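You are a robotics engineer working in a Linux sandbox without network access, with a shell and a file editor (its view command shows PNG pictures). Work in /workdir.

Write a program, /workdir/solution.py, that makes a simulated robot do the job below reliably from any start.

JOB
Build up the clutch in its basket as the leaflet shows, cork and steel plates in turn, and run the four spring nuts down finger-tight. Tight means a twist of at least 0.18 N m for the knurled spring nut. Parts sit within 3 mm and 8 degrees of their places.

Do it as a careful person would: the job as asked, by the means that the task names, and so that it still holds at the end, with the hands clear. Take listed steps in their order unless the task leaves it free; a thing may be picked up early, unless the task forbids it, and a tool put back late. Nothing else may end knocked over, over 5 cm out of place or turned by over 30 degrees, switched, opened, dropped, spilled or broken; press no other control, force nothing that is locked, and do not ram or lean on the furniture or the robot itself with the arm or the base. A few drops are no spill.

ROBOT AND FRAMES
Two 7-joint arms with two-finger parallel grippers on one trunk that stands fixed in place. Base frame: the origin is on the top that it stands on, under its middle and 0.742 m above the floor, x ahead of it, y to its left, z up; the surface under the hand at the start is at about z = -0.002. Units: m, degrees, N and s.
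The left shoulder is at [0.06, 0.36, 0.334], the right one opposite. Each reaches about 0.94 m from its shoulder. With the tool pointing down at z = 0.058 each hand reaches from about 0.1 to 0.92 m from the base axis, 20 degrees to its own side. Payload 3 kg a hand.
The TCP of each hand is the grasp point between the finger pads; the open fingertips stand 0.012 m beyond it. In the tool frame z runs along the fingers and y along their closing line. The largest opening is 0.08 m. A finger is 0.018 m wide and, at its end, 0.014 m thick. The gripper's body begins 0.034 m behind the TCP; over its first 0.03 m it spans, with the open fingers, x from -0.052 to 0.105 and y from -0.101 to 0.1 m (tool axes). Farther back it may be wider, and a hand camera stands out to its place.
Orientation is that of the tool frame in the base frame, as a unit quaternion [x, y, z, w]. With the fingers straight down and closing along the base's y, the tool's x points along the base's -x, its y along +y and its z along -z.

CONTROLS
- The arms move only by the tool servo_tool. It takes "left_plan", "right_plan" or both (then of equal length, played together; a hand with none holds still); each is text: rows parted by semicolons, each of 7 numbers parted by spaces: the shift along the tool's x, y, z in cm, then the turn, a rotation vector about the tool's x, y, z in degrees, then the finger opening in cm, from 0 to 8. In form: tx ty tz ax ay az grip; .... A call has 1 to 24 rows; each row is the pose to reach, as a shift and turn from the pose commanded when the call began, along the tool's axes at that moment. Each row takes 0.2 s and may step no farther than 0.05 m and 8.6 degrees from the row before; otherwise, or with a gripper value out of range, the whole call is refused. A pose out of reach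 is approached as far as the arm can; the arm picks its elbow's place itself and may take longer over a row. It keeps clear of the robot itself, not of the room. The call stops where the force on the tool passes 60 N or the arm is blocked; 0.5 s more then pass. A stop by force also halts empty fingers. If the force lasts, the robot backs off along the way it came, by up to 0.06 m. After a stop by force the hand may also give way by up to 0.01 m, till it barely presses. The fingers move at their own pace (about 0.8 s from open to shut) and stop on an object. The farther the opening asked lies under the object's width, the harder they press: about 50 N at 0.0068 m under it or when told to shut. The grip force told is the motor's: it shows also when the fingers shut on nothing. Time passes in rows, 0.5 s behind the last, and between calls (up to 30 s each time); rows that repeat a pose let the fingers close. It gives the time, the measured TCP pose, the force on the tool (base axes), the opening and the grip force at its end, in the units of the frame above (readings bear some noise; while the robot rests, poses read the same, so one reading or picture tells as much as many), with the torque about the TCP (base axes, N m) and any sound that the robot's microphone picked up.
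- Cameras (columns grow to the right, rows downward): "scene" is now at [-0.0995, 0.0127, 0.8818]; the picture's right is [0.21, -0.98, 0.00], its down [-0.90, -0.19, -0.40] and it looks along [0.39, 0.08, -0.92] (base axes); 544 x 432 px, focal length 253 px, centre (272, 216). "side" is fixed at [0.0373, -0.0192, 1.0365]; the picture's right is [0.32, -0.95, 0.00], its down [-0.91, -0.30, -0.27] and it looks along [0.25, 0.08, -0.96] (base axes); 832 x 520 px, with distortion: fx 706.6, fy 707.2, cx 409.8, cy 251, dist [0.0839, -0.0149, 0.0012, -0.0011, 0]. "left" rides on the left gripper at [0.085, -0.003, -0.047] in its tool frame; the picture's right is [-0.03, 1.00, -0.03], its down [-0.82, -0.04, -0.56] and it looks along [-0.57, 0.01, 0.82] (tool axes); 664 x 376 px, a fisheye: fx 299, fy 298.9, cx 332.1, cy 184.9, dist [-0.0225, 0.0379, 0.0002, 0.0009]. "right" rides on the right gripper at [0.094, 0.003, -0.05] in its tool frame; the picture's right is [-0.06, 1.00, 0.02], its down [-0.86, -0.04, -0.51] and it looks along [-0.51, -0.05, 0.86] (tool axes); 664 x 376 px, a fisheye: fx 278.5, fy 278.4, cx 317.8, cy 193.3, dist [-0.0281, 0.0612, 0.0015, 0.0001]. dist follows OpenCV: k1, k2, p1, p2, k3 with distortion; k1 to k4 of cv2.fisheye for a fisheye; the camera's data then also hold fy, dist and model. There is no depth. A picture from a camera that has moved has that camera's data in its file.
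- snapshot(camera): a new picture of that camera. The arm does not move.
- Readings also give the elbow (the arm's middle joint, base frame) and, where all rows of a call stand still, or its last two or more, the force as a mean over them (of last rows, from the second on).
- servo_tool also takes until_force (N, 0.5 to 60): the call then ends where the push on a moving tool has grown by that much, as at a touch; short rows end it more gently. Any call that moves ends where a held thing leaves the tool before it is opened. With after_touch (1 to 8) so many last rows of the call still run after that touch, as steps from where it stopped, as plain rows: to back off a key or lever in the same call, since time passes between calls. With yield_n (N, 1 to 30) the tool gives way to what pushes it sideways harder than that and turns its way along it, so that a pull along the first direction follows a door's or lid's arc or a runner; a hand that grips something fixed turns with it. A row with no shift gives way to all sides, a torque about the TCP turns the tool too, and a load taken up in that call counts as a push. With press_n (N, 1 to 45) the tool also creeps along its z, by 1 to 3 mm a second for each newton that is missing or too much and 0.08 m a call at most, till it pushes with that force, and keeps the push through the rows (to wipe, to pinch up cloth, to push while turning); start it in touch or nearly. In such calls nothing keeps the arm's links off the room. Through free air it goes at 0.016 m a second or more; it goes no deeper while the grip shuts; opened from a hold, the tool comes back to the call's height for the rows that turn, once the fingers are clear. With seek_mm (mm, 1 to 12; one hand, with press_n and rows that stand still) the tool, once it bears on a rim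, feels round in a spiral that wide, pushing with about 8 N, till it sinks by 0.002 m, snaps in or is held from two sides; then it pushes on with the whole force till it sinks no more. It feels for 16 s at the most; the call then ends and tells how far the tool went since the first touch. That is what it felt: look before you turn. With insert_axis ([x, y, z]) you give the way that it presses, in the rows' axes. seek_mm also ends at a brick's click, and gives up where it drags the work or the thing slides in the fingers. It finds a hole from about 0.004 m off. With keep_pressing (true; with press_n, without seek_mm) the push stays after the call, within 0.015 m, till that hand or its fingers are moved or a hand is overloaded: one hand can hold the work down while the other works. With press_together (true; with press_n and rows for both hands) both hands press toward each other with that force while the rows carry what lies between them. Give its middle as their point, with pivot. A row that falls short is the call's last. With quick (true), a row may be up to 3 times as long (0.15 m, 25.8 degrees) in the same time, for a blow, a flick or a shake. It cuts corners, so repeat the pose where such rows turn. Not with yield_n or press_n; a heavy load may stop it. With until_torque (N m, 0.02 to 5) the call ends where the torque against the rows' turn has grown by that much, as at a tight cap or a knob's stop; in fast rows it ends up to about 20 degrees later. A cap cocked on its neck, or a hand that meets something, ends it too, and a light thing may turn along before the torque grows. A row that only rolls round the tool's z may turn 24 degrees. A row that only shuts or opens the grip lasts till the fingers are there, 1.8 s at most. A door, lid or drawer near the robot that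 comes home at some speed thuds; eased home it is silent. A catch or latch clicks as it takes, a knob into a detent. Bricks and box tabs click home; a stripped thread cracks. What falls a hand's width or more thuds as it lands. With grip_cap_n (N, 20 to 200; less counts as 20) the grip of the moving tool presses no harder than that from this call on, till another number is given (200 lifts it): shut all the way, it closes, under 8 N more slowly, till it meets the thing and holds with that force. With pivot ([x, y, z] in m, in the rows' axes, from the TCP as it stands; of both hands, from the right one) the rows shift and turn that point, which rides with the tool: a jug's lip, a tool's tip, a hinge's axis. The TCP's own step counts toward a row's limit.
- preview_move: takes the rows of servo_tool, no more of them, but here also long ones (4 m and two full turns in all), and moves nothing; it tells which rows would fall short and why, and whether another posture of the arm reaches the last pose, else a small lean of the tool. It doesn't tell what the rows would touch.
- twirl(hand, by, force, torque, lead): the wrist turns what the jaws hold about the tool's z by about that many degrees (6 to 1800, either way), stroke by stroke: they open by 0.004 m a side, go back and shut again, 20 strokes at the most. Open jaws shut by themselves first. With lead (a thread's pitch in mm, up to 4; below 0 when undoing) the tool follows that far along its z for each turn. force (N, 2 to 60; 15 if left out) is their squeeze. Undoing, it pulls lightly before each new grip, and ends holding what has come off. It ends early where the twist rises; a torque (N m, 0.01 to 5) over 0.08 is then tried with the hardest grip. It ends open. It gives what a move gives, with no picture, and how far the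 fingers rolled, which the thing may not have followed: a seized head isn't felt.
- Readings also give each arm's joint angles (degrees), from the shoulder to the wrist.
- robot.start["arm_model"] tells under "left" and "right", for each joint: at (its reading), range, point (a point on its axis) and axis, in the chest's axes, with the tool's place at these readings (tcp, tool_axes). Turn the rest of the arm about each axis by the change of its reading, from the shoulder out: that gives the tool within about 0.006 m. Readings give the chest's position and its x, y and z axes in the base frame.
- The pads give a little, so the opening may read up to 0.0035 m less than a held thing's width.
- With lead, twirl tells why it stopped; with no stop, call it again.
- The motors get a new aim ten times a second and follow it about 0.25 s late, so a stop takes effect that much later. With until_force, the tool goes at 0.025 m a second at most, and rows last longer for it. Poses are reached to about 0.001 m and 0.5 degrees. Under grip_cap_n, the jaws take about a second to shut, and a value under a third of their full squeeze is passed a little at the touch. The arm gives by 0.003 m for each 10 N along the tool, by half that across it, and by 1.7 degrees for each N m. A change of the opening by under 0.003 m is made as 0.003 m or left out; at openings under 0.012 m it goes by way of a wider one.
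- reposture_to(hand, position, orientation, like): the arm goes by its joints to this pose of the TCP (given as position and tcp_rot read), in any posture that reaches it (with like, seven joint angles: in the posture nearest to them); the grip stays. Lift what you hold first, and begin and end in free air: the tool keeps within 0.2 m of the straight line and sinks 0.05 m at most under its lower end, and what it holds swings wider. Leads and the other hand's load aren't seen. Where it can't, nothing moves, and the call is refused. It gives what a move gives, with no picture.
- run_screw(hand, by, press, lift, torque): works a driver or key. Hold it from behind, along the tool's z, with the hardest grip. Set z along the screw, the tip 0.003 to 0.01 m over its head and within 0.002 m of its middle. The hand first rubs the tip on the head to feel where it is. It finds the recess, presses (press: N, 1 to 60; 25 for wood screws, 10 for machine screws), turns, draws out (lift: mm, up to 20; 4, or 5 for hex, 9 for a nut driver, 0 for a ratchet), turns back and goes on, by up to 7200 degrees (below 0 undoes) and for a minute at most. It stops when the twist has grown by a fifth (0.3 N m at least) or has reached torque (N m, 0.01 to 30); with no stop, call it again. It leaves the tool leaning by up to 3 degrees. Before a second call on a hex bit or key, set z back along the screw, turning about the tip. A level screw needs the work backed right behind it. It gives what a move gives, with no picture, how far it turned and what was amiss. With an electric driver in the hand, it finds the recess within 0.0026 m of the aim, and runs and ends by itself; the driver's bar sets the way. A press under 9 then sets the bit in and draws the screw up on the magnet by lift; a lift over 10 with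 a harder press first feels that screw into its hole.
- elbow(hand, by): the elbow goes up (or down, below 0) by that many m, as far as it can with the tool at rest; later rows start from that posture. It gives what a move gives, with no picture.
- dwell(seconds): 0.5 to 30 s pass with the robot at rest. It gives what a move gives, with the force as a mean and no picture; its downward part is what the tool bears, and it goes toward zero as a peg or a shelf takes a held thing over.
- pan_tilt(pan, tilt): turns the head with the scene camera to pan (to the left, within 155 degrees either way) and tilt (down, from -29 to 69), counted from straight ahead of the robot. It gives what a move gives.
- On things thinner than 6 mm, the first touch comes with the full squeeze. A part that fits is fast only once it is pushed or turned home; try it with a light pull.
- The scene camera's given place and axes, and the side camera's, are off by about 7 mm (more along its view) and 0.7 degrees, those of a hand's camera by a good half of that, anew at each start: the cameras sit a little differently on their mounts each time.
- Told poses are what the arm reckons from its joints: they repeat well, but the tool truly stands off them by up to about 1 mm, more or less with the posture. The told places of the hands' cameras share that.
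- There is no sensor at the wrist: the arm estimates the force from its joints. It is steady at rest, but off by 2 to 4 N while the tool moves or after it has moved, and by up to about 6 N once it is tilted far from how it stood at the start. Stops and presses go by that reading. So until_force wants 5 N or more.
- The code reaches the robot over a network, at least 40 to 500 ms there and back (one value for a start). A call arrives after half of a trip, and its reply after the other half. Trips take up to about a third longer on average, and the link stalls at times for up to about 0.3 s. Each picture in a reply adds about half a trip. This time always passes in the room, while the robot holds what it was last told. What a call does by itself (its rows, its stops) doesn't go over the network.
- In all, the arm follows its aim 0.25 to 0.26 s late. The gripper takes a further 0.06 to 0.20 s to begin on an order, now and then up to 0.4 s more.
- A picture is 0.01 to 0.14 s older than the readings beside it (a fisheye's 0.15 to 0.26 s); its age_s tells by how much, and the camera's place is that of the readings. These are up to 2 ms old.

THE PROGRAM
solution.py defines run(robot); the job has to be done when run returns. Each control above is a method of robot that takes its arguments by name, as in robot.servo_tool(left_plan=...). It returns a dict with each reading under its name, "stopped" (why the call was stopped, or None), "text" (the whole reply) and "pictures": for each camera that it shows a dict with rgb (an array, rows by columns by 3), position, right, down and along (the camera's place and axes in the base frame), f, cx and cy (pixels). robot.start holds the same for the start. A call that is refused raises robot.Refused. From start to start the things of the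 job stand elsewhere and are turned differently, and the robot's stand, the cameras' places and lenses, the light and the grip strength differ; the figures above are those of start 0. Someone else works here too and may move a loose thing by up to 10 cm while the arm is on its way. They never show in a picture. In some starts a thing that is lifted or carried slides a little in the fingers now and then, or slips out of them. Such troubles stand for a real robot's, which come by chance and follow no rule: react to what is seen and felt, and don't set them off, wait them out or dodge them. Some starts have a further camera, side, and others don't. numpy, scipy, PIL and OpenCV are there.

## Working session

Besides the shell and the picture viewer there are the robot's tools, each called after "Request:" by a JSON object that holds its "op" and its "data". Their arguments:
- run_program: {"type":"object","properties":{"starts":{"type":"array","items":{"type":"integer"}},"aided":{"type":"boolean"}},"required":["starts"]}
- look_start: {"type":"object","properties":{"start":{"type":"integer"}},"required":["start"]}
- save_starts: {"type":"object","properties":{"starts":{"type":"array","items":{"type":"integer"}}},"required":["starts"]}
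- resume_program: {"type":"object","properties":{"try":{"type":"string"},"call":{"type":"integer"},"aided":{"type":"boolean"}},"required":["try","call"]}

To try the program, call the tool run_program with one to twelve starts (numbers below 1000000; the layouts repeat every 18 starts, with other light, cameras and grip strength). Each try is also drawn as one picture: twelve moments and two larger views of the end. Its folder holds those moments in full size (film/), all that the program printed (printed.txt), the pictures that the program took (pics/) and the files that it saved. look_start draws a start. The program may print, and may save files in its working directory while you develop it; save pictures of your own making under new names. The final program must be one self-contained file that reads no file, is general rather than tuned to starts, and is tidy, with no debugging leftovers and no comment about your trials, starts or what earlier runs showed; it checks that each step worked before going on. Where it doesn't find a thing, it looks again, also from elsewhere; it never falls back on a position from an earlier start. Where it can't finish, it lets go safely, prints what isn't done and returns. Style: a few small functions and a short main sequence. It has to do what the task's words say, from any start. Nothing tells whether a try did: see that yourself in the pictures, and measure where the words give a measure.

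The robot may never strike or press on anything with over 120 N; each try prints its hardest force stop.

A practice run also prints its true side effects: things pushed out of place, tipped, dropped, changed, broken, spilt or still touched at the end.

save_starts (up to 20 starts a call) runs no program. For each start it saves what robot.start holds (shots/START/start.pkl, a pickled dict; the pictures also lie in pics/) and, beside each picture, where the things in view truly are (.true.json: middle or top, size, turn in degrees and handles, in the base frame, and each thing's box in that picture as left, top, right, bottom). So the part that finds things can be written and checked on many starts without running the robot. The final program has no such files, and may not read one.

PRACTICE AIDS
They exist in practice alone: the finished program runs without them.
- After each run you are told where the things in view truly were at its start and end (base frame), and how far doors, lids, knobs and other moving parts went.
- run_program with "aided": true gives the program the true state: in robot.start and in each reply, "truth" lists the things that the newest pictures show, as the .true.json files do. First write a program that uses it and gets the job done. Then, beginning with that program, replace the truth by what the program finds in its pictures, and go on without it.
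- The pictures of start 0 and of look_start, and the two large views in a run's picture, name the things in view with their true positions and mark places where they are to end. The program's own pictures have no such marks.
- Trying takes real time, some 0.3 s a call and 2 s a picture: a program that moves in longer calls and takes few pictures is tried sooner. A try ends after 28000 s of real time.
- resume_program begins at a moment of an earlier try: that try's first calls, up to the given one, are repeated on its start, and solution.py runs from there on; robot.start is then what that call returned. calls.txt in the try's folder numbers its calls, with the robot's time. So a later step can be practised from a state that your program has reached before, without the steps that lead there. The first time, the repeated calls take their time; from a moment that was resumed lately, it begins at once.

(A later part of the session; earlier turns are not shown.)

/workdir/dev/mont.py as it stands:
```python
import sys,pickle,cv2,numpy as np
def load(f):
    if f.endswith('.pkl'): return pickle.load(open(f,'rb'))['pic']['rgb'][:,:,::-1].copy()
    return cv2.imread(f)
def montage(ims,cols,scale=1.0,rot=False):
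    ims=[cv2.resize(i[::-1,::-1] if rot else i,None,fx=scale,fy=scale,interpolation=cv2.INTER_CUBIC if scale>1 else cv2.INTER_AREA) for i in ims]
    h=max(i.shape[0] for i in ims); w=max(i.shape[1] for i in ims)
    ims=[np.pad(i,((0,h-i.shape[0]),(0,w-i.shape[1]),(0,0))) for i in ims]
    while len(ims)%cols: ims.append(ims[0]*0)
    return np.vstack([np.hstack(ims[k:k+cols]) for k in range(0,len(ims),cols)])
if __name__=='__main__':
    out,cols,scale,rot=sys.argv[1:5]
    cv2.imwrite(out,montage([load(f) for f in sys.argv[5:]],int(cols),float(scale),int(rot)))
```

Request:
{"op": "run_program", "data": {"starts": [0], "aided": true}}

```text
start 0: the program ran to its end; ended at 95 s after 77 calls; force stops 0; side effects: none; picture: runs/004_start0/film.png
truly, at the start (base frame, m): cork-lined plate middle [0.244, 0.252, 0.019], turned -91.0 degrees; toothed steel plate middle [0.251, -0.239, 0.018], turned -81.0 degrees; cork-lined plate middle [0.251, 0.387, 0.019], turned -85.0 degrees; toothed steel plate middle [0.362, -0.244, 0.018], turned -106.0 degrees; cork-lined plate middle [0.385, 0.37, 0.019], turned -89.0 degrees; pressure plate middle [0.376, 0.251, 0.025], turned -94.0 degrees; brass thrust button middle [0.424, 0.056, 0.008], turned 25.0 degrees; clutch spring middle [0.315, 0.118, 0.008], turned 43.0 degrees; clutch spring middle [0.165, 0.083, 0.008], turned 96.0 degrees; clutch spring middle [0.407, -0.006, 0.008], turned 95.0 degrees; clutch spring middle [0.228, -0.325, 0.008], turned -78.0 degrees; knurled spring nut middle [0.386, 0.147, 0.004], turned 120.0 degrees; knurled spring nut middle [0.131, -0.199, 0.004], turned 5.0 degrees; knurled spring nut middle [0.439, 0.12, 0.004], turned 47.0 degrees; knurled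 spring nut middle [0.373, -0.075, 0.018], turned -105.0 degrees; clutch pack leaflet middle [0.572, 0.084, 0.138], turned -91.0 degrees
truly, at the end (base frame, m): cork-lined plate middle [0.244, 0.252, 0.019], turned -91.0 degrees; toothed steel plate middle [0.251, -0.239, 0.018], turned -81.0 degrees; cork-lined plate middle [0.251, 0.387, 0.019], turned -85.0 degrees; toothed steel plate middle [0.362, -0.244, 0.018], turned -106.0 degrees; cork-lined plate middle [0.385, 0.37, 0.019], turned -89.0 degrees; pressure plate middle [0.376, 0.251, 0.025], turned -94.0 degrees; brass thrust button middle [0.424, 0.056, 0.008], turned 25.0 degrees; clutch spring middle [0.315, 0.118, 0.008], turned 43.0 degrees; clutch spring middle [0.165, 0.083, 0.008], turned 96.0 degrees; clutch spring middle [0.407, -0.006, 0.008], turned 95.0 degrees; clutch spring middle [0.228, -0.325, 0.008], turned -78.0 degrees; knurled spring nut middle [0.386, 0.147, 0.004], turned 120.0 degrees; knurled spring nut middle [0.131, -0.199, 0.004], turned 5.0 degrees; knurled spring nut middle [0.439, 0.12, 0.004], turned 47.0 degrees; knurled spring nut middle [0.373, -0.075, 0.018], turned -105.0 degrees; clutch pack leaflet middle [0.572, 0.084, 0.138], turned -91.0 degrees
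.4 -0.6 -0.4] w 0.08 t 46.7 None []
left move [0.25 0.13 0.13] err [ 1.3  4.5 34.3] [14.89  0.16 -0.04] F [-0.3 -0.1 -0.9] w 0.08 t 48.8 None []
left move [0.25  0.16  0.115] err [  1.7 -25.4  48.7] [14.89  0.11 -0.2 ] F [-0.5  0.4 -0.7] w 0.08 t 50.2 None []
left move [0.25 0.17 0.2 ] err [ 0.1  0.3 -0.2] [-0.24  0.08  0.32] F [ 0.6 -2.  -1.3] w 0.08 t 51.8 None []
left move [0.25  0.17  0.045] err [-0.1  0.8  0.2] [ 0.24  0.08 -0.16] F [-1.2  0.5 -0.6] w 0.08 t 53.4 None []
left move [0.25  0.13  0.065] err [ 0.4 -0.5  0.7] [-0.08 -0.08 -0.08] F [-0.2  0.2 -1.5] w 0.08 t 55.1 None []
left move [0.25 0.17 0.15] err [-0.7 -0.2 -1.1] [-0.34  0.    0.23] F [-0.3 -0.8 -1.5] w 0.08 t 58.7 None []
left move [0.2921 0.252  0.068 ] err [0.1 0.4 0.8] [ 0.2  -0.07 -0.26] F [-0.6 -0.1  0.4] w 0.08 t 60.6 None []
left move [0.422  0.251  0.0778] err [-0.4  0.1  0.1] [ 0.26 -0.07  0.2 ] F [ 0.5  0.1 -1. ] w 0.08 t 63.1 None []
left move [0.3885 0.2293 0.0966] err [ 1.2  0.7 -0.2] [-0.2   0.11  0.25] F [ 0.8  0.3 -1.9] w 0.08 t 66.7 None []
left move [0.376 0.251 0.045] err [ 0.5 -0.4  0.4] [ 0.11 -0.11 -0.11] F [-0.6 -0.9  0.2] w 0.08 t 69.5 None []
left move [0.376 0.251 0.1  ] err [-1.3  0.  -0.3] [ 0.    0.   -0.34] F [ 0.3 -0.4 -0.2] w 0.08 t 71.1 None []
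left move [0.4   0.056 0.1  ] err [ 0.8 -0.4  0.1] [-0.    0.    0.34] F [-0.2  0.  -0.8] w 0.08 t 72.9 None []
left move [0.42  0.056 0.035] err [0.3 0.4 0.3] [ 0.    0.11 -0.34] F [-0.3 -1.1 -0.7] w 0.08 t 74.1 None []
left move [0.4   0.056 0.1  ] err [ 0.2  0.7 -0.3] [-0.23 -0.11  0.34] F [ 0.4 -0.4 -1.6] w 0.08 t 75.7 None []
left move [0.4   0.056 0.1  ] err [ 0.3 -0.4  0.1] [ 0.23  0.11 -0.11] F [ 0.3 -0.4 -0.1] w 0.04 t 77.2 None []
left move [0.4   0.056 0.1  ] err [ 0.3 -0.4  0.1] [ 0.23  0.11 -0.11] F [ 0.5 -0.6  0. ] w 0.0198 t 79.1 None []
left move [0.4   0.056 0.1  ] err [-0.9  0.2  0. ] [-0.34  0.   -0.11] F [ 0.4 -1.1 -1. ] w 0.0 t 81.0 None []
left move [0.33 0.05 0.25] err [-0.6 -0.6 -0.4] [ 0.24 -0.08 -0.16] F [ 0.8 -0.3 -0.8] w 0.0198 t 84.6 None []
right move [ 0.33 -0.13  0.2 ] err [ 0.9 -1.  -1.3] [-0.34  0.   -0.23] F [0.3 1.4 0.1] w 0.0202 t 87.0 None []
right move [ 0.33 -0.15  0.19] err [ 0.6 -0.1  0. ] [-0.   -0.16  0.4 ] F [-0.4  0.5 -0.5] w 0.0202 t 90.7 None []
right move [ 0.33 -0.09  0.19] err [-0.2  0.3  0.3] [-0.32  0.32 -0.4 ] F [-0.5 -0.4 -1.4] w 0.0202 t 92.2 None []
left move [0.33 0.05 0.25] err [ 0.7 -0.1  0.6] [-0.24 -0.24  0.4 ] F [-1.1 -0.4 -0.6] w 0.08 t 94.2 None []
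```

```bash
cd /workdir; cut -c1-110 runs/004_start0/printed.txt | head -22; python dev/mont.py v/a.png 2 1.4 1 runs/004_start0/{b08,b11,b20,b21,p2,t0,f0,f2}.pkl
```

```text
right move [ 0.4  -0.4   0.33] err [-1.3  0.2 -0.4] [0.34 0.   0.11] F [-1.2  1.6 -1. ] w 0.08 t 1.9 None []
left move [0.35 0.2  0.36] err [-0.2  0.6 -0.3] [ 0.11 -0.23  0.11] F [-0.8 -0.4 -0.8] w 0.08 t 4.1 None []
left move [0.212  0.075  0.2312] err [-1.1  0.1  0.7] [-0.11  0.23 -0.34] F [-1.3  0.9 -0.2] w 0.08 t 6.2 None
left move [0.2902 0.075  0.1726] err [0.4 0.1 0.1] [0.06 0.28 0.34] F [ 0.1  0.  -0.2] w 0.08 t 8.0 None []
left move [0.2605 0.0645 0.1775] err [-0.6 -0.6  0.2] [-0.12 -0.13 -0.21] F [0.2 0.  0.1] w 0.08 t 10.5 None [
left move [0.25   0.086  0.1778] err [0.4 0.2 0. ] [ 0.   -0.16 -0.16] F [-1.5  0.5 -1. ] w 0.08 t 12.9 None [
left move [0.2578 0.0828 0.1778] err [-0.4  0.4  0.1] [ 0.04 -0.11 -0.08] F [-0.9 -0.4 -1.1] w 0.08 t 15.3 Non
left move [0.2355 0.0605 0.1155] err [-0.1 -0.1 -0.2] [-0.04  0.11  0.39] F [-0.3 -0.4 -0.4] w 0.08 t 17.3 Non
left move [0.25   0.0545 0.1155] err [ 0.7  0.3 -0.1] [-0.08  0.08  0.32] F [-0.7 -1.4 -0.4] w 0.08 t 19.7 Non
left move [0.2642 0.0398 0.1011] err [ 0.2 -0.3  0. ] [ 0.44 -0.17 -0.43] F [ 0.  -1.1 -1.7] w 0.08 t 21.5 Non
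left move [0.2645 0.0605 0.1155] err [-0.6 -0.2 -0.2] [-0.34  0.39  0.23] F [ 0.4 -2.  -0.7] w 0.08 t 23.5 Non
left move [0.2732 0.0656 0.1066] err [-0.2  0.5  0.6] [-0.04 -0.22  0.1 ] F [0.7 1.7 0.5] w 0.08 t 25.3 None [
left move [0.2705 0.075  0.1155] err [ 0.6 -0.2  0.1] [-0.11 -0.23 -0.46] F [-0.4  0.2  0. ] w 0.08 t 27.1 Non
left move [0.2908 0.075  0.0915] err [-0.3  0.1 -0.5] [0.25 0.44 0.21] F [ 0.8 -1.3 -0.2] w 0.08 t 28.8 None [
left move [0.3021 0.075  0.0736] err [-0.2  0.  -0.2] [-0.13 -0.3  -0.09] F [ 1.4  0.7 -0.6] w 0.08 t 30.4 Non
left move [0.2037 0.075  0.1515] err [-0.4  0.3  0.6] [ 0.06 -0.04 -0.34] F [-1.  -1.3 -1.8] w 0.08 t 32.7 Non
left move [0.2645 0.0895 0.1155] err [ 1.  -0.2 -0.5] [-0.13  0.32  0.28] F [-1.  -0.2  0.2] w 0.08 t 35.3 Non
left move [0.25   0.0955 0.1155] err [-0.8 -0.1  0. ] [ 0.16 -0.    0.16] F [-0.9  0.2 -1.1] w 0.08 t 37.8 Non
left move [0.25   0.0898 0.1775] err [ 0.1 -0.   0.4] [ 0.02 -0.12 -0.4 ] F [-0.1 -0.7 -0.8] w 0.08 t 39.5 Non
left move [0.2242 0.0492 0.1736] err [-0.3 -0.1  0.5] [ 0.23 -0.09  0.11] F [-0.8  0.  -1.1] w 0.08 t 42.0 Non
left move [0.25 0.14 0.2 ] err [ 0.   0.3 -1.1] [-0.41  0.08  0.16] F [-0.4 -0.6 -0.4] w 0.08 t 46.7 None []
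left move [0.25 0.13 0.13] err [ 1.3  4.5 34.3] [14.89  0.16 -0.04] F [-0.3 -0.1 -0.9] w 0.08 t 48.8 None []
```

View /workdir/v/a.png

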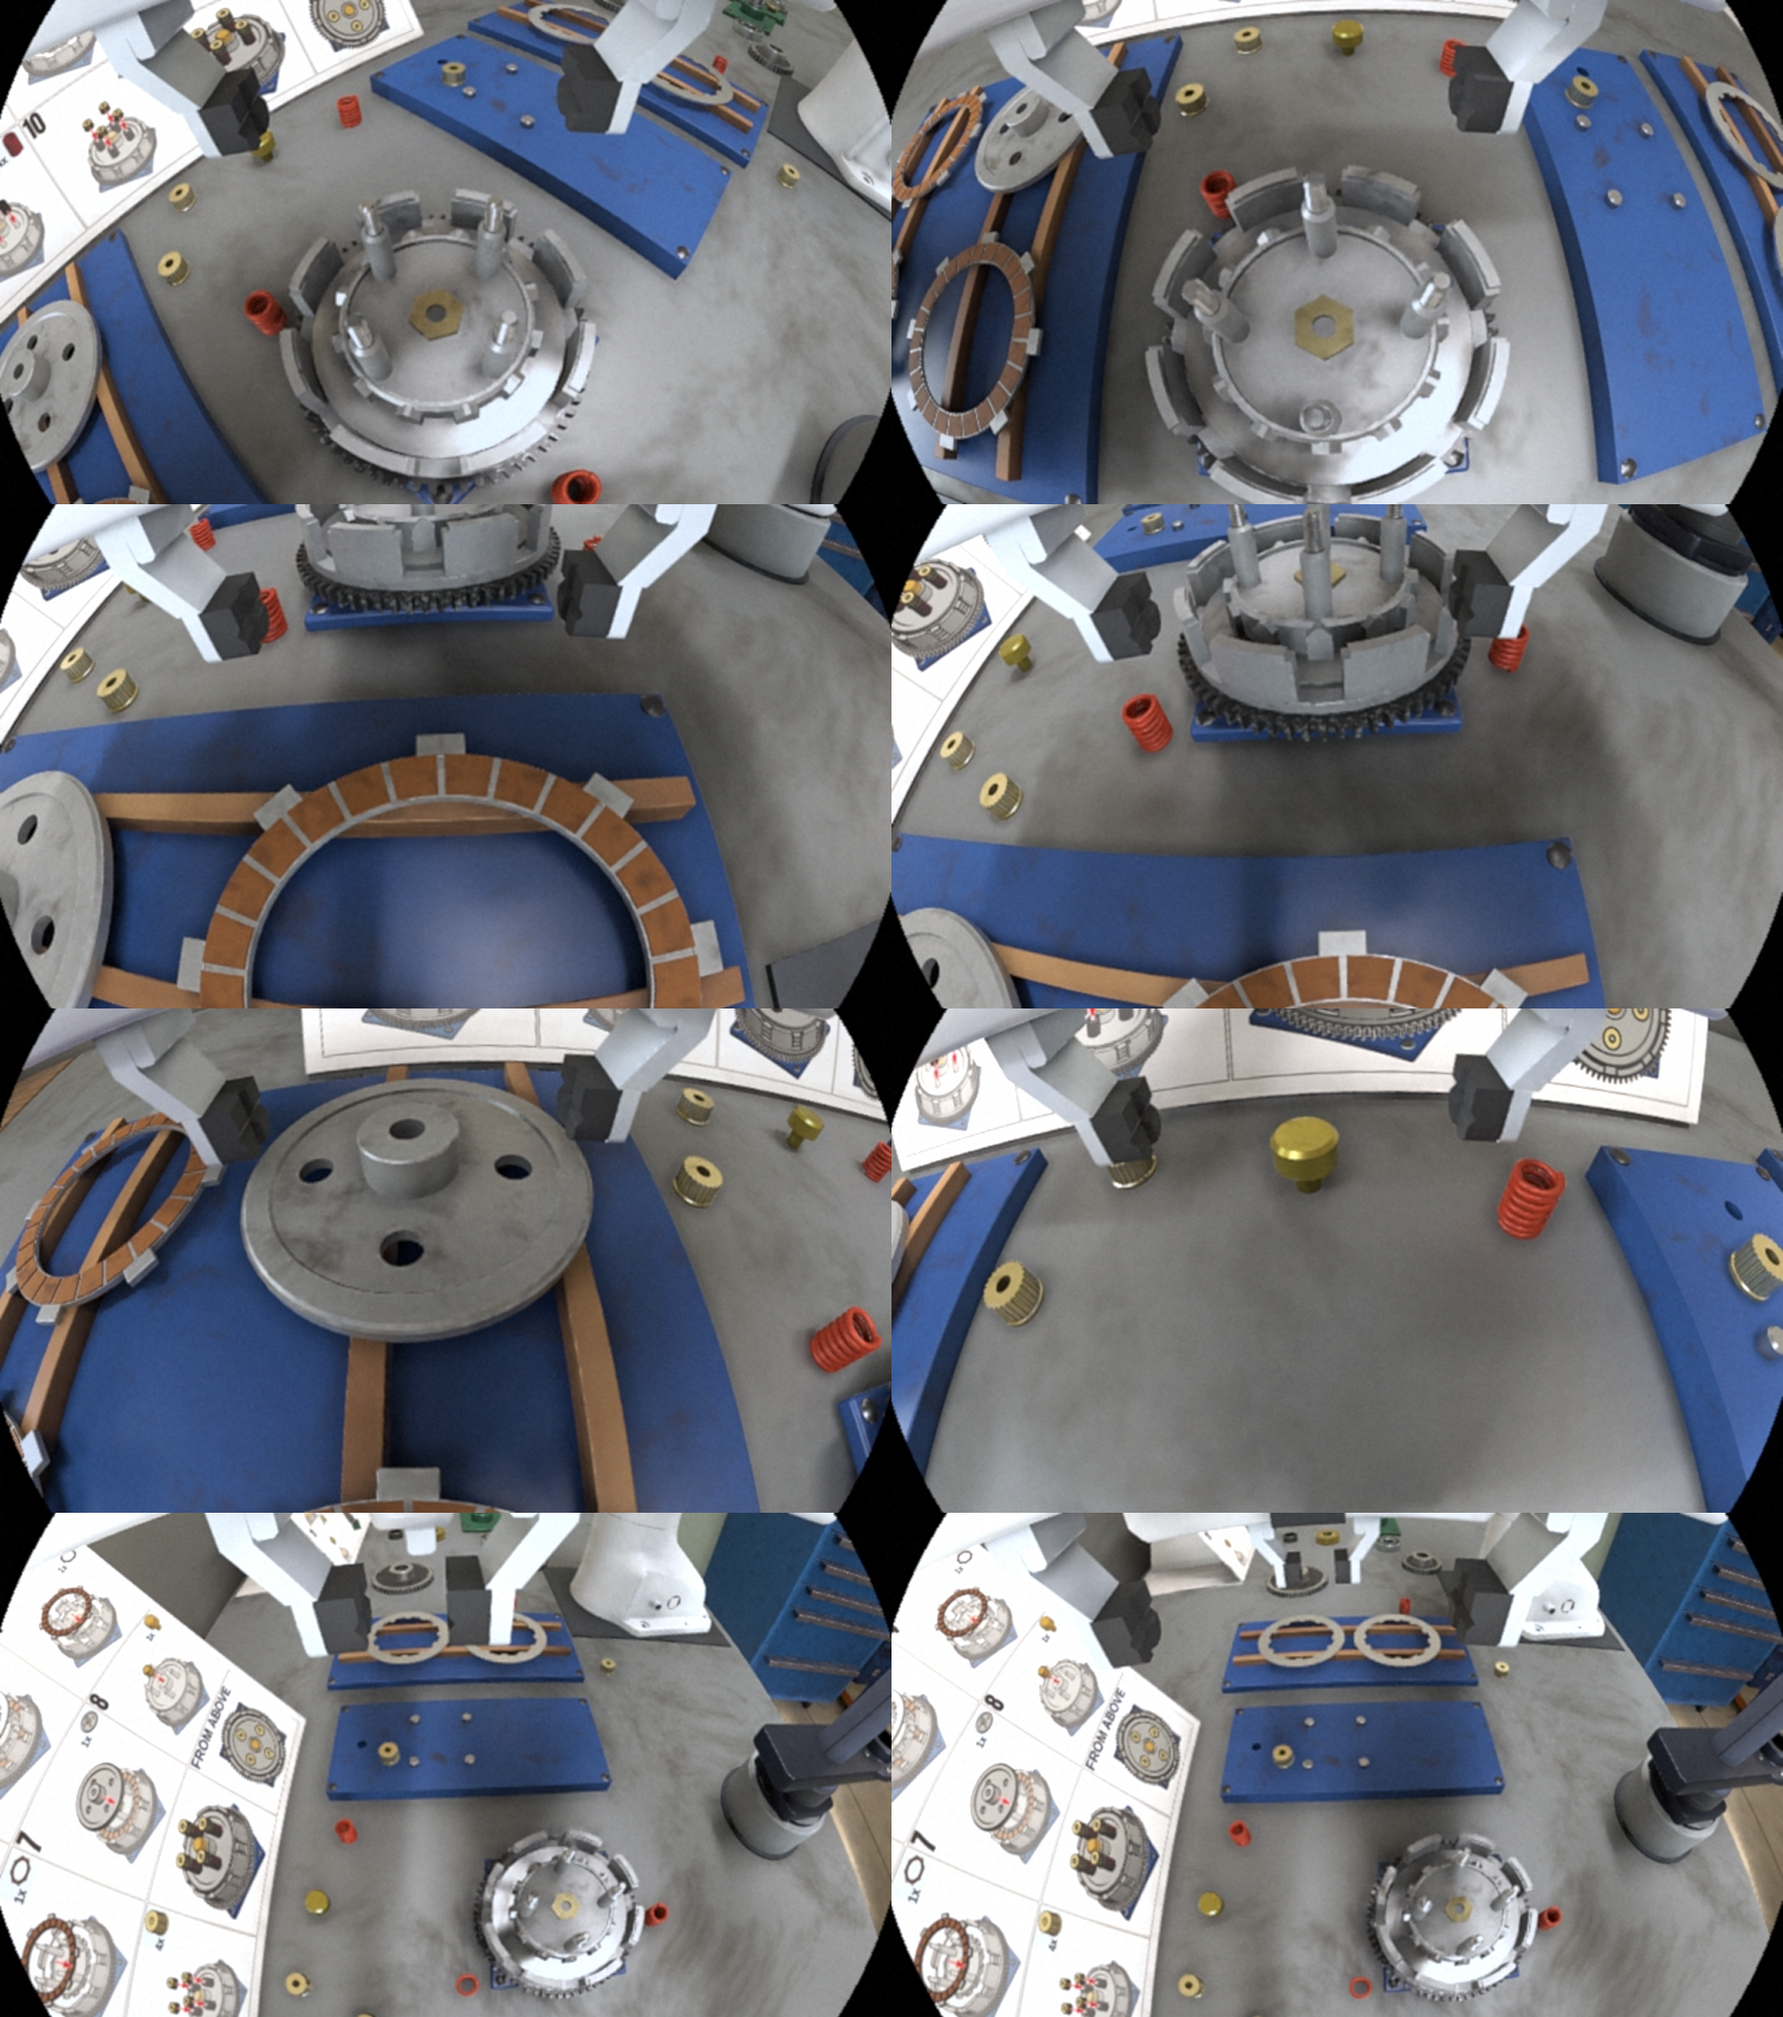

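```bash
cd /workdir; cat > dev/cam0.py <<'E'
import pickle, glob, itertools
import numpy as np, cv2
from scipy.spatial.transform import Rotation as Rot
from scipy.optimize import least_squares
class View:
    def __init__(s,pic,fix=np.zeros(6)):
        s.rgb=pic['rgb']; s.p0=np.array(pic['position'],float)
        s.R0=Rot.from_matrix(np.array([pic['right'],pic['down'],pic['along']]).T).as_matrix()
        s.f=np.array([pic['f'],pic.get('fy',pic['f'])]); s.c=np.array([pic['cx'],pic['cy']]); s.k=np.array(pic['dist'])
        s.mount(fix)
    def mount(s,fix):
        s.p=s.p0+s.R0@fix[:3]; s.R=s.R0@Rot.from_rotvec(fix[3:6]).as_matrix(); return s
    def project(s,P):
        q=(np.asarray(P)-s.p)@s.R; r=np.hypot(q[...,0],q[...,1])+1e-12; t=np.arctan2(r,q[...,2])
        td=t*np.polyval([*s.k[::-1],1],t*t)
        return q[...,:2]*(td/r)[...,None]*s.f+s.c
    def local(s,uv):
        m=(np.asarray(uv,float)-s.c)/s.f; td=np.linalg.norm(m,axis=-1)+1e-12
        T=np.linspace(0,1.6,800); t=np.interp(td,T*np.polyval([*s.k[::-1],1],T*T),T)
        return np.concatenate([m*(np.sin(t)/td)[...,None],np.cos(t)[...,None]],-1)
    def rays(s,uv): return s.local(uv)@s.R.T
    def on(s,uv,z):
        d=s.rays(uv); return s.p+d*((z-s.p[2])/d[...,2])[...,None]
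    def ortho(s,c,half,res,z):
        g=np.arange(-half,half,res); X,Y=np.meshgrid(c[0]-g,c[1]-g,indexing='ij')
        uv=s.project(np.stack([X,Y,0*X+z],-1)).astype(np.float32)
        return cv2.remap(s.rgb,uv[...,0],uv[...,1],cv2.INTER_CUBIC)
def matches(V):
    sift=cv2.SIFT_create(contrastThreshold=0.02, enable_precise_upscale=True); F=[]
    for v in V:
        k,d=sift.detectAndCompute(cv2.cvtColor(v.rgb,cv2.COLOR_RGB2GRAY),None)
        F.append((np.array([p.pt for p in k]),np.sqrt(d/d.sum(1,keepdims=True))))
    M=[]
    for i,j in itertools.combinations(range(len(V)),2):
        if np.linalg.norm(V[i].p-V[j].p)<0.02: continue
        m=[a for a,b in cv2.BFMatcher().knnMatch(F[i][1],F[j][1],k=2) if a.distance<0.8*b.distance]
        if not m: continue
        a=F[i][0][[x.queryIdx for x in m]]; b=F[j][0][[x.trainIdx for x in m]]
        ok=(np.abs(epi(V[i],V[j],V[i].local(a),V[j].local(b)))<15)&(np.linalg.norm(a-b,axis=1)>3)
        if ok.sum()>5: M.append((i,j,a[ok],b[ok]))
    return M
def epi(A,B,a,b):
    a=a@A.R.T; b=b@B.R.T; t=B.p-A.p
    na=np.cross(t,a); nb=np.cross(t,b)
    return 290*(na*b).sum(1)/np.sqrt((na*na).sum(1)+(nb*nb).sum(1))
def calib(V,M=None,intr=False):
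    M=M or matches(V); f0=V[0].f.copy(); c0=V[0].c.copy()
    ML=[(i,j,V[i].local(a),V[j].local(b)) for i,j,a,b in M]
    def res(x):
        for v in V:
            v.mount(x)
            if intr: v.f=f0*(1+x[6]); v.c=c0+x[7:9]*300
        if intr: return np.concatenate([epi(V[i],V[j],V[i].local(a),V[j].local(b)) for i,j,a,b in M])
        return np.concatenate([epi(V[i],V[j],a,b) for i,j,a,b in ML])
    x=np.zeros(9 if intr else 6)
    for sc in (3,1,.4): x=least_squares(res,x,loss='cauchy',f_scale=sc,x_scale=1e-3).x
    r=res(x)
    return x,r
E
cat > /tmp/a.py <<'E'
import sys; sys.path.insert(0,'dev')
from cam0 import *
np.set_printoptions(precision=3,suppress=True,linewidth=150)
D=[pickle.load(open(f,'rb')) for f in sorted(glob.glob('runs/004_start0/b*.pkl'))]
for d in D[:6]:
    v=View(d['pic']); print(d['R'].T@(v.p-d['p'])*1000, Rot.from_matrix(d['R'].T@v.R).as_rotvec(degrees=True), d['pic']['age_s'])
for sel in (range(22),range(0,22,2),range(1,22,2),[0,1,2,3,16,17],[6,8,10,12,14,15]):
    V=[View(D[i]['pic']) for i in sel]
    x,r=calib(V); print(x[:3]*1000,np.degrees(x[3:6]),len(r),np.median(abs(r)),(abs(r)<1).mean())
V=[View(d['pic']) for d in D]
x,r=calib(V,intr=True); print(x[:3]*1000,np.degrees(x[3:6]),x[6],x[7:]*300,len(r),np.median(abs(r)),(abs(r)<1).mean())
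E
time python /tmp/a.py
```

```text
[ 86.277  -2.613 -47.551] [-28.137 -26.098  88.921] 0.17
[ 86.554  -2.539 -47.229] [-28.475 -26.237  88.983] 0.162
[ 86.322  -2.738 -47.27 ] [-28.195 -25.894  88.923] 0.177
[ 86.092  -3.009 -47.508] [-28.075 -25.956  88.84 ] 0.185
[ 86.068  -2.485 -47.143] [-28.173 -25.91   88.845] 0.166
[ 86.339  -2.277 -47.258] [-28.122 -26.107  88.996] 0.175
[-5.49   2.981  0.861] [ 0.046 -0.253  0.215] 18557 0.31144699484219446 0.7844479172280002
[-5.37   3.67  -0.396] [ 0.06  -0.251  0.219] 4444 0.29595445935615117 0.786903690369037
[-5.366  2.685  1.24 ] [ 0.007 -0.324  0.297] 3811 0.3173072327281963 0.7753870375229599
[-5.454  3.07   2.414] [ 0.109 -0.213  0.15 ] 2195 0.2172831278622184 0.8387243735763098
[-5.607  3.65  -0.844] [ 0.09  -0.306  0.286] 1368 0.2318060339850208 0.7821637426900585
[-6.079  2.736 -0.549] [ 0.102 -0.523  0.218] 0.004176509652466664 [-1.919 -0.624] 18557 0.3008401923612122 0.7845018052486932
real	0m27.026s
user	0m42.087s
sys	0m0.928s
```

```bash
cd /workdir; cat >> dev/cam0.py <<'E'
def calib_full(V,M,sp=0.0004,sr=0.001,intr=False):
    from scipy.sparse import lil_matrix
    x0,r=calib(V,M); n=len(V); f0=V[0].f.copy(); c0=V[0].c.copy()
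    M2=[]
    for i,j,a,b in M:
        ok=abs(epi(V[i],V[j],V[i].local(a),V[j].local(b)))<2
        M2.append((i,j,a[ok][:60],b[ok][:60]))
    def res(x):
        for k,v in enumerate(V):
            v.mount(x[:6]+x[9+6*k:15+6*k])
            if intr: v.f=f0*(1+x[6]); v.c=c0+x[7:9]*300
        e=np.concatenate([epi(V[i],V[j],V[i].local(a),V[j].local(b)) for i,j,a,b in M2])/.3
        e=np.sign(e)*np.sqrt(np.log1p(e*e))*.5
        return np.concatenate([e,(x[9:].reshape(-1,6)/([sp]*3+[sr]*3)).ravel(),x[6:9]/.02])
    x=np.r_[x0,np.zeros(3+6*n)]
    x=least_squares(res,x,x_scale=1e-3,max_nfev=12).x; res(x)
    e=np.concatenate([epi(V[i],V[j],V[i].local(a),V[j].local(b)) for i,j,a,b in M2])
    return x,e
E
cat > /tmp/a.py <<'E'
import sys; sys.path.insert(0,'dev')
from cam0 import *
np.set_printoptions(precision=2,suppress=True,linewidth=150)
fs=sorted(glob.glob('runs/004_start0/[bcpt]*.pkl'))
D=[pickle.load(open(f,'rb')) for f in fs]
for intr in (1,0):
  V=[View(d['pic']) for d in D]
  M=matches(V)
  x,r=calib_full(V,M,intr=intr); print(x[:3]*1000,np.degrees(x[3:6]),x[6],x[7:9]*300,len(r),np.median(abs(r)))
for k,v in enumerate(V): 
    e=x[9+6*k:15+6*k]; print(fs[k][-7:-4],v.R0@e[:3]*1000,np.degrees(v.R0@e[3:]), D[k]['R'].T@(v.p-D[k]['p'])*1000, Rot.from_matrix(D[k]['R'].T@v.R).as_rotvec(degrees=True))
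pickle.dump({f.split('/')[-1][:-4]:v for f,v in zip(fs,V)},open('dev/V0.pkl','wb'))
E
time python /tmp/a.py
```

```text
[-5.59  3.34 -0.16] [ 0.13 -0.45  0.34] 0.001660583143924145 [-0.81 -0.27] 12037 0.17271625576595717
[-5.4   3.37  0.4 ] [ 0.1  -0.34  0.34] -1.6705856225298015e-20 [ 0. -0.] 12037 0.1736219477374486
b00 [ 0.15  0.13 -0.1 ] [ 0.04 -0.04  0.02] [ 83.26  -8.   -48.87] [-27.97 -26.2   89.36]
b01 [ 0.14 -0.01 -0.13] [ 0.01  0.03 -0.05] [ 83.52  -8.07 -48.57] [-28.23 -26.32  89.49]
b02 [ 0.05 -0.19 -0.08] [ 0.01 -0.06 -0.07] [ 83.27  -8.35 -48.62] [-28.02 -26.01  89.44]
b03 [ 0.13 -0.18 -0.03] [-0.   -0.01 -0.05] [ 83.03  -8.39 -48.88] [-27.84 -26.08  89.34]
b04 [-0.07  0.05  0.34] [-0.    0.01 -0.06] [ 83.17  -8.08 -48.88] [-27.93 -26.05  89.35]
b05 [-0.17 -0.07  0.2 ] [ 0.01  0.02 -0.05] [ 83.31  -7.86 -48.87] [-27.86 -26.25  89.49]
b06 [0.01 0.1  0.1 ] [-0.    0.02  0.03] [ 83.19  -7.6  -48.73] [-27.84 -26.22  89.57]
b07 [-0.07  0.21  0.08] [0.03 0.01 0.02] [ 83.36  -7.87 -48.5 ] [-27.97 -26.26  89.55]
b08 [ 0.19 -0.04 -0.07] [-0.04  0.    0.04] [ 83.28  -7.91 -48.75] [-28.01 -26.14  89.52]
b09 [-0.11 -0.06  0.29] [-0.02  0.01  0.06] [ 83.21  -7.89 -48.63] [-27.9  -26.16  89.57]
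b10 [ 0.04 -0.12 -0.02] [-0.03 -0.02  0.06] [ 83.5   -8.23 -48.72] [-28.07 -26.17  89.47]
b11 [ 0.09 -0.19  0.19] [-0.01  0.02 -0.03] [ 83.45  -8.36 -48.65] [-28.13 -26.19  89.4 ]
b12 [ 0.1  -0.09  0.24] [-0.04 -0.01 -0.02] [ 83.65  -8.28 -49.07] [-27.89 -26.18  89.36]
b13 [-0.28  0.04  0.16] [-0.02 -0.13  0.  ] [ 83.23  -7.93 -48.61] [-28.   -26.15  89.4 ]
b14 [ 0.25 -0.04  0.04] [-0.05  0.01 -0.01] [ 83.54  -7.73 -48.69] [-28.   -26.38  89.41]
b15 [-0.1   0.1   0.09] [-0.02 -0.02  0.03] [ 83.41  -7.87 -48.76] [-27.95 -26.29  89.37]
b16 [-0.25 -0.06 -0.02] [-0.01  0.03 -0.02] [ 83.34  -7.8  -48.58] [-27.77 -26.32  89.19]
b17 [-0.02  0.14  0.19] [ 0.06 -0.01 -0.01] [ 83.27  -8.15 -48.34] [-27.97 -26.12  89.33]
b18 [ 0.14 -0.14 -0.36] [-0.01 -0.02  0.04] [ 83.43  -7.88 -48.35] [-28.   -26.02  89.48]
b19 [ 0.04 -0.09 -0.13] [0.01 0.   0.04] [ 83.34  -8.03 -48.46] [-27.99 -25.96  89.37]
b20 [-0.04  0.42 -0.14] [ 0.04  0.04 -0.02] [ 83.65  -7.87 -48.8 ] [-27.91 -26.15  89.45]
b21 [ 0.19  0.18 -0.  ] [0.06 0.01 0.02] [ 83.24  -8.09 -48.43] [-27.93 -26.18  89.42]
/c0 [-0.14 -0.05 -0.21] [ 0.01  0.   -0.01] [ 83.63  -8.25 -48.61] [-28.13 -26.19  89.31]
/p0 [-0.27 -0.12  0.02] [-0.01  0.02 -0.02] [ 83.39  -8.19 -48.29] [-28.02 -26.12  89.33]
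/p1 [-0.17  0.05 -0.21] [-0.02  0.01  0.01] [ 83.56  -8.22 -48.55] [-27.97 -26.16  89.5 ]
/p2 [ 0.12 -0.02 -0.25] [0.03 0.03 0.05] [ 83.53  -7.93 -48.53] [-27.88 -26.13  89.56]
/t0 [ 0.04  0.06 -0.19] [ 0.02  0.02 -0.01] [ 83.67  -7.67 -47.95] [-28.   -26.24  89.36]
real	2m55.329s
user	3m15.391s
sys	0m0.772s
```

```bash
cd /workdir; cat > /tmp/a.py <<'E'
import sys; sys.path.insert(0,'dev')
from cam0 import *
from mont import montage
np.set_printoptions(precision=2,suppress=True,linewidth=150)
V=pickle.load(open('dev/V0.pkl','rb'))
names=['b%02d'%i for i in (5,6,7,8,9,10,11,12,14,15)]
c=[0.25,0.075]
ims=[]
for z in (0.034,0.038,0.042,0.046,0.062,0.078):
    o=np.mean([V[n].ortho(c,0.075,0.00025,z).astype(float) for n in names],0)
    o=np.clip((o-80)*1.6,0,255).astype(np.uint8)[:,:,::-1].copy()
    cv2.putText(o,str(z),(5,20),0,.7,(0,0,255),2); ims.append(o)
cv2.imwrite('v/a.png',montage(ims,3))
E
time python /tmp/a.py
```

```text
real	0m2.881s
user	0m2.234s
sys	0m0.804s
```

View /workdir/v/a.png

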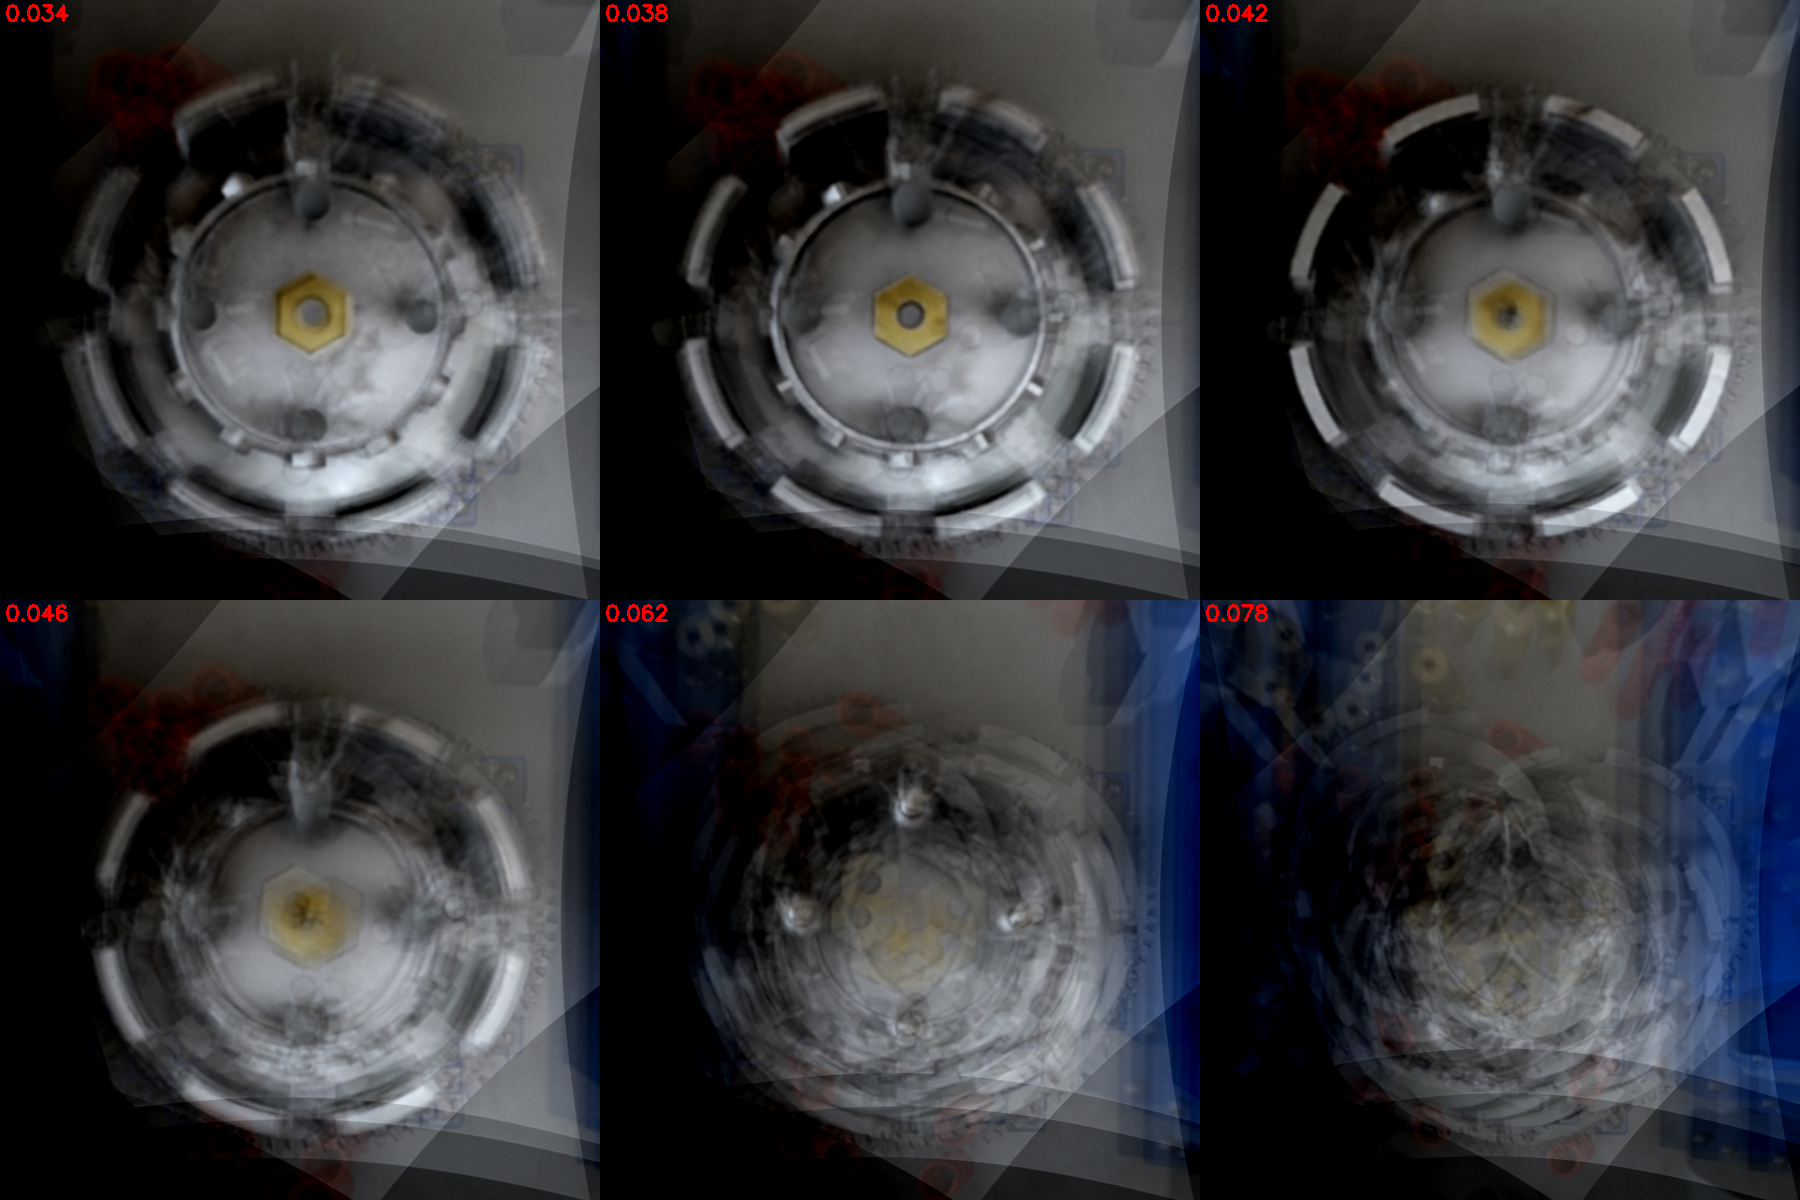

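```bash
cd /workdir; cat >> dev/cam0.py <<'E'
def section(v,o,eu,ev,ur,vr,res=0.0001,grid=5,gain=1.0,off=0):
    "plane through o; u to the right, v up; ranges in mm"
    u=np.arange(ur[0],ur[1],res*1000); w=np.arange(vr[1],vr[0],-res*1000)
    P=np.array(o)+u[None,:,None]*np.array(eu)/1000+w[:,None,None]*np.array(ev)/1000
    vs=v if isinstance(v,list) else [v]; acc=0
    for q in vs:
        uv=q.project(P).astype(np.float32); acc=acc+cv2.remap(q.rgb,uv[...,0],uv[...,1],cv2.INTER_CUBIC).astype(float)
    im=np.clip((acc/len(vs)-off)*gain,0,255).astype(np.uint8)[:,:,::-1].copy()
    for a in range(int(np.ceil(ur[0]/grid))*grid,int(ur[1]),grid):
        x=int(round((a-ur[0])/res/1000))
        if a%(2*grid)==0: cv2.putText(im,str(a),(x-8,12),0,.4,(0,255,255),1)
        for b in range(int(np.ceil(vr[0]/grid))*grid,int(vr[1]),grid):
            y=int(round((vr[1]-b)/res/1000)); cv2.drawMarker(im,(x,y),(0,255,0),0,4)
            if b%(2*grid)==0: cv2.putText(im,str(b),(0,y+4),0,.4,(0,255,255),1)
    return im
def facing(v,o,ur,vr,**k):
    d=np.array(o)-v.p; d[2]=0; d/=np.linalg.norm(d)
    return section(v,o,[d[1],-d[0],0],[0,0,1],ur,vr,**k)
E
cat > /tmp/a.py <<'E'
import sys; sys.path.insert(0,'dev')
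from cam0 import *
from mont import montage
V=pickle.load(open('dev/V0.pkl','rb'))
names=['b%02d'%i for i in (5,6,7,8,9,10,11,12,14,15)]
c=np.array([0.2463,0.0727,0]); a=np.radians(-1.5); ex=np.array([np.cos(a),np.sin(a),0]); ey=np.array([-ex[1],ex[0],0]); ez=np.array([0,0,1])
A=[V[n] for n in names]
ims=[section(V['b21'],c+ey*.055,-ex,ez,(-25,25),(0,50),gain=1.5),
 section(V['b21'],c+ey*.038,-ex,ez,(-25,25),(10,60),gain=1.5),
 section(V['b21'],c+ey*.0275,-ex,ez,(-25,25),(30,80),gain=1.3),
 facing(V['b05'],c+ex*-.0275,(-25,25),(30,80),gain=1.1),
 section(A,c+ez*.042,-ey,ex,(10,60),(-25,25),gain=1.5,off=70),
 section(A,c+ez*.037,-ey,ex,(-25,25),(-45,5),gain=1.5,off=70),
 ]
cv2.imwrite('v/a.png',montage(ims,3))
E
time python /tmp/a.py
```

```text
real	0m1.130s
user	0m1.029s
sys	0m0.228s
```

View /workdir/v/a.png

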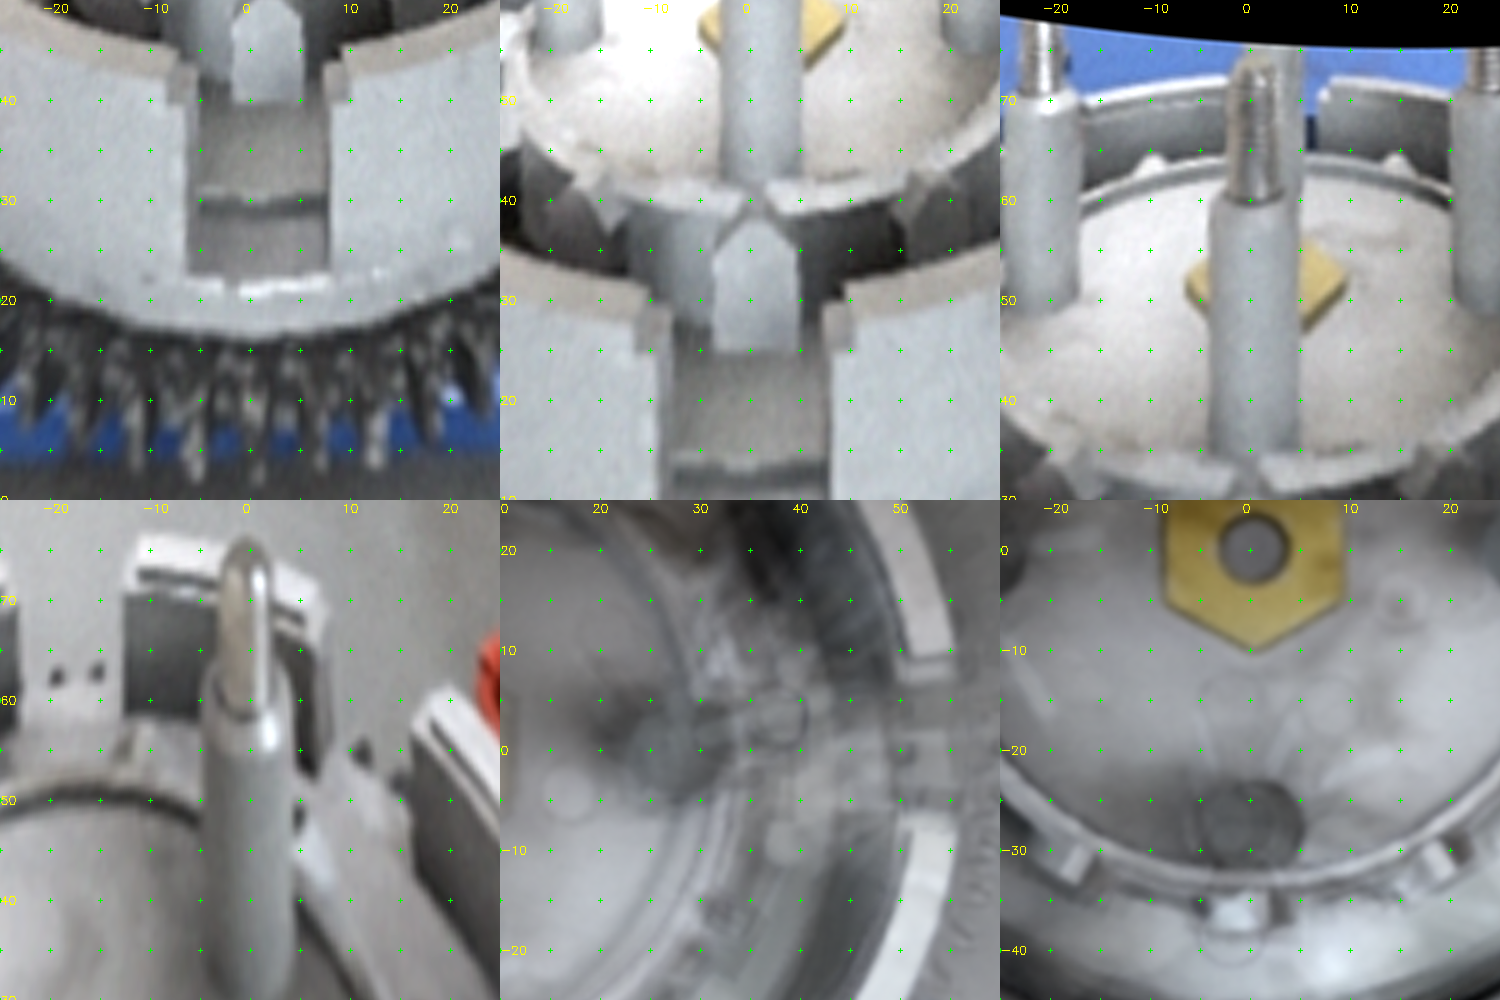

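```bash
cd /workdir; cat > /tmp/a.py <<'E'
import sys; sys.path.insert(0,'dev')
from cam0 import *
from mont import montage
V=pickle.load(open('dev/V0.pkl','rb'))
ex,ey,ez=np.eye(3)
s1=View(pickle.load(open('runs/003_start0/s1.pkl','rb'))['pic'])
ims=[section(V['b20'],[.244,.252,.020],-ey,ex,(10,60),(-25,25),gain=1.5),
 section(V['c0'],[.244,.252,.020],-ey,ex,(-62,63),(-62,63),res=.00025,grid=10,gain=1.2),
 section(s1,[.251,-.239,.019],-ey,ex,(-62,63),(-62,63),res=.00025,grid=10),
 section(V['p0'],[.376,.251,.022],-ey,ex,(-62,63),(-62,63),res=.00025,grid=10,gain=1.2),
 facing(V['p2'],[.376,.251,0],(-25,25),(0,50),gain=1.3),
 facing(V['t0'],[.424,.056,0],(-20,20),(-10,30),res=.00008,gain=1.5),
 facing(V['b21'],[.315,.118,0],(-20,20),(-10,30),res=.00008,gain=1.5),
 facing(V['t0'],[.386,.147,0],(-20,20),(-15,25),res=.00008,gain=1.5),
 ]
cv2.imwrite('v/a.png',montage(ims,4,0.95))
E
time python /tmp/a.py
```

```text
real	0m0.911s
user	0m0.834s
sys	0m0.193s
```

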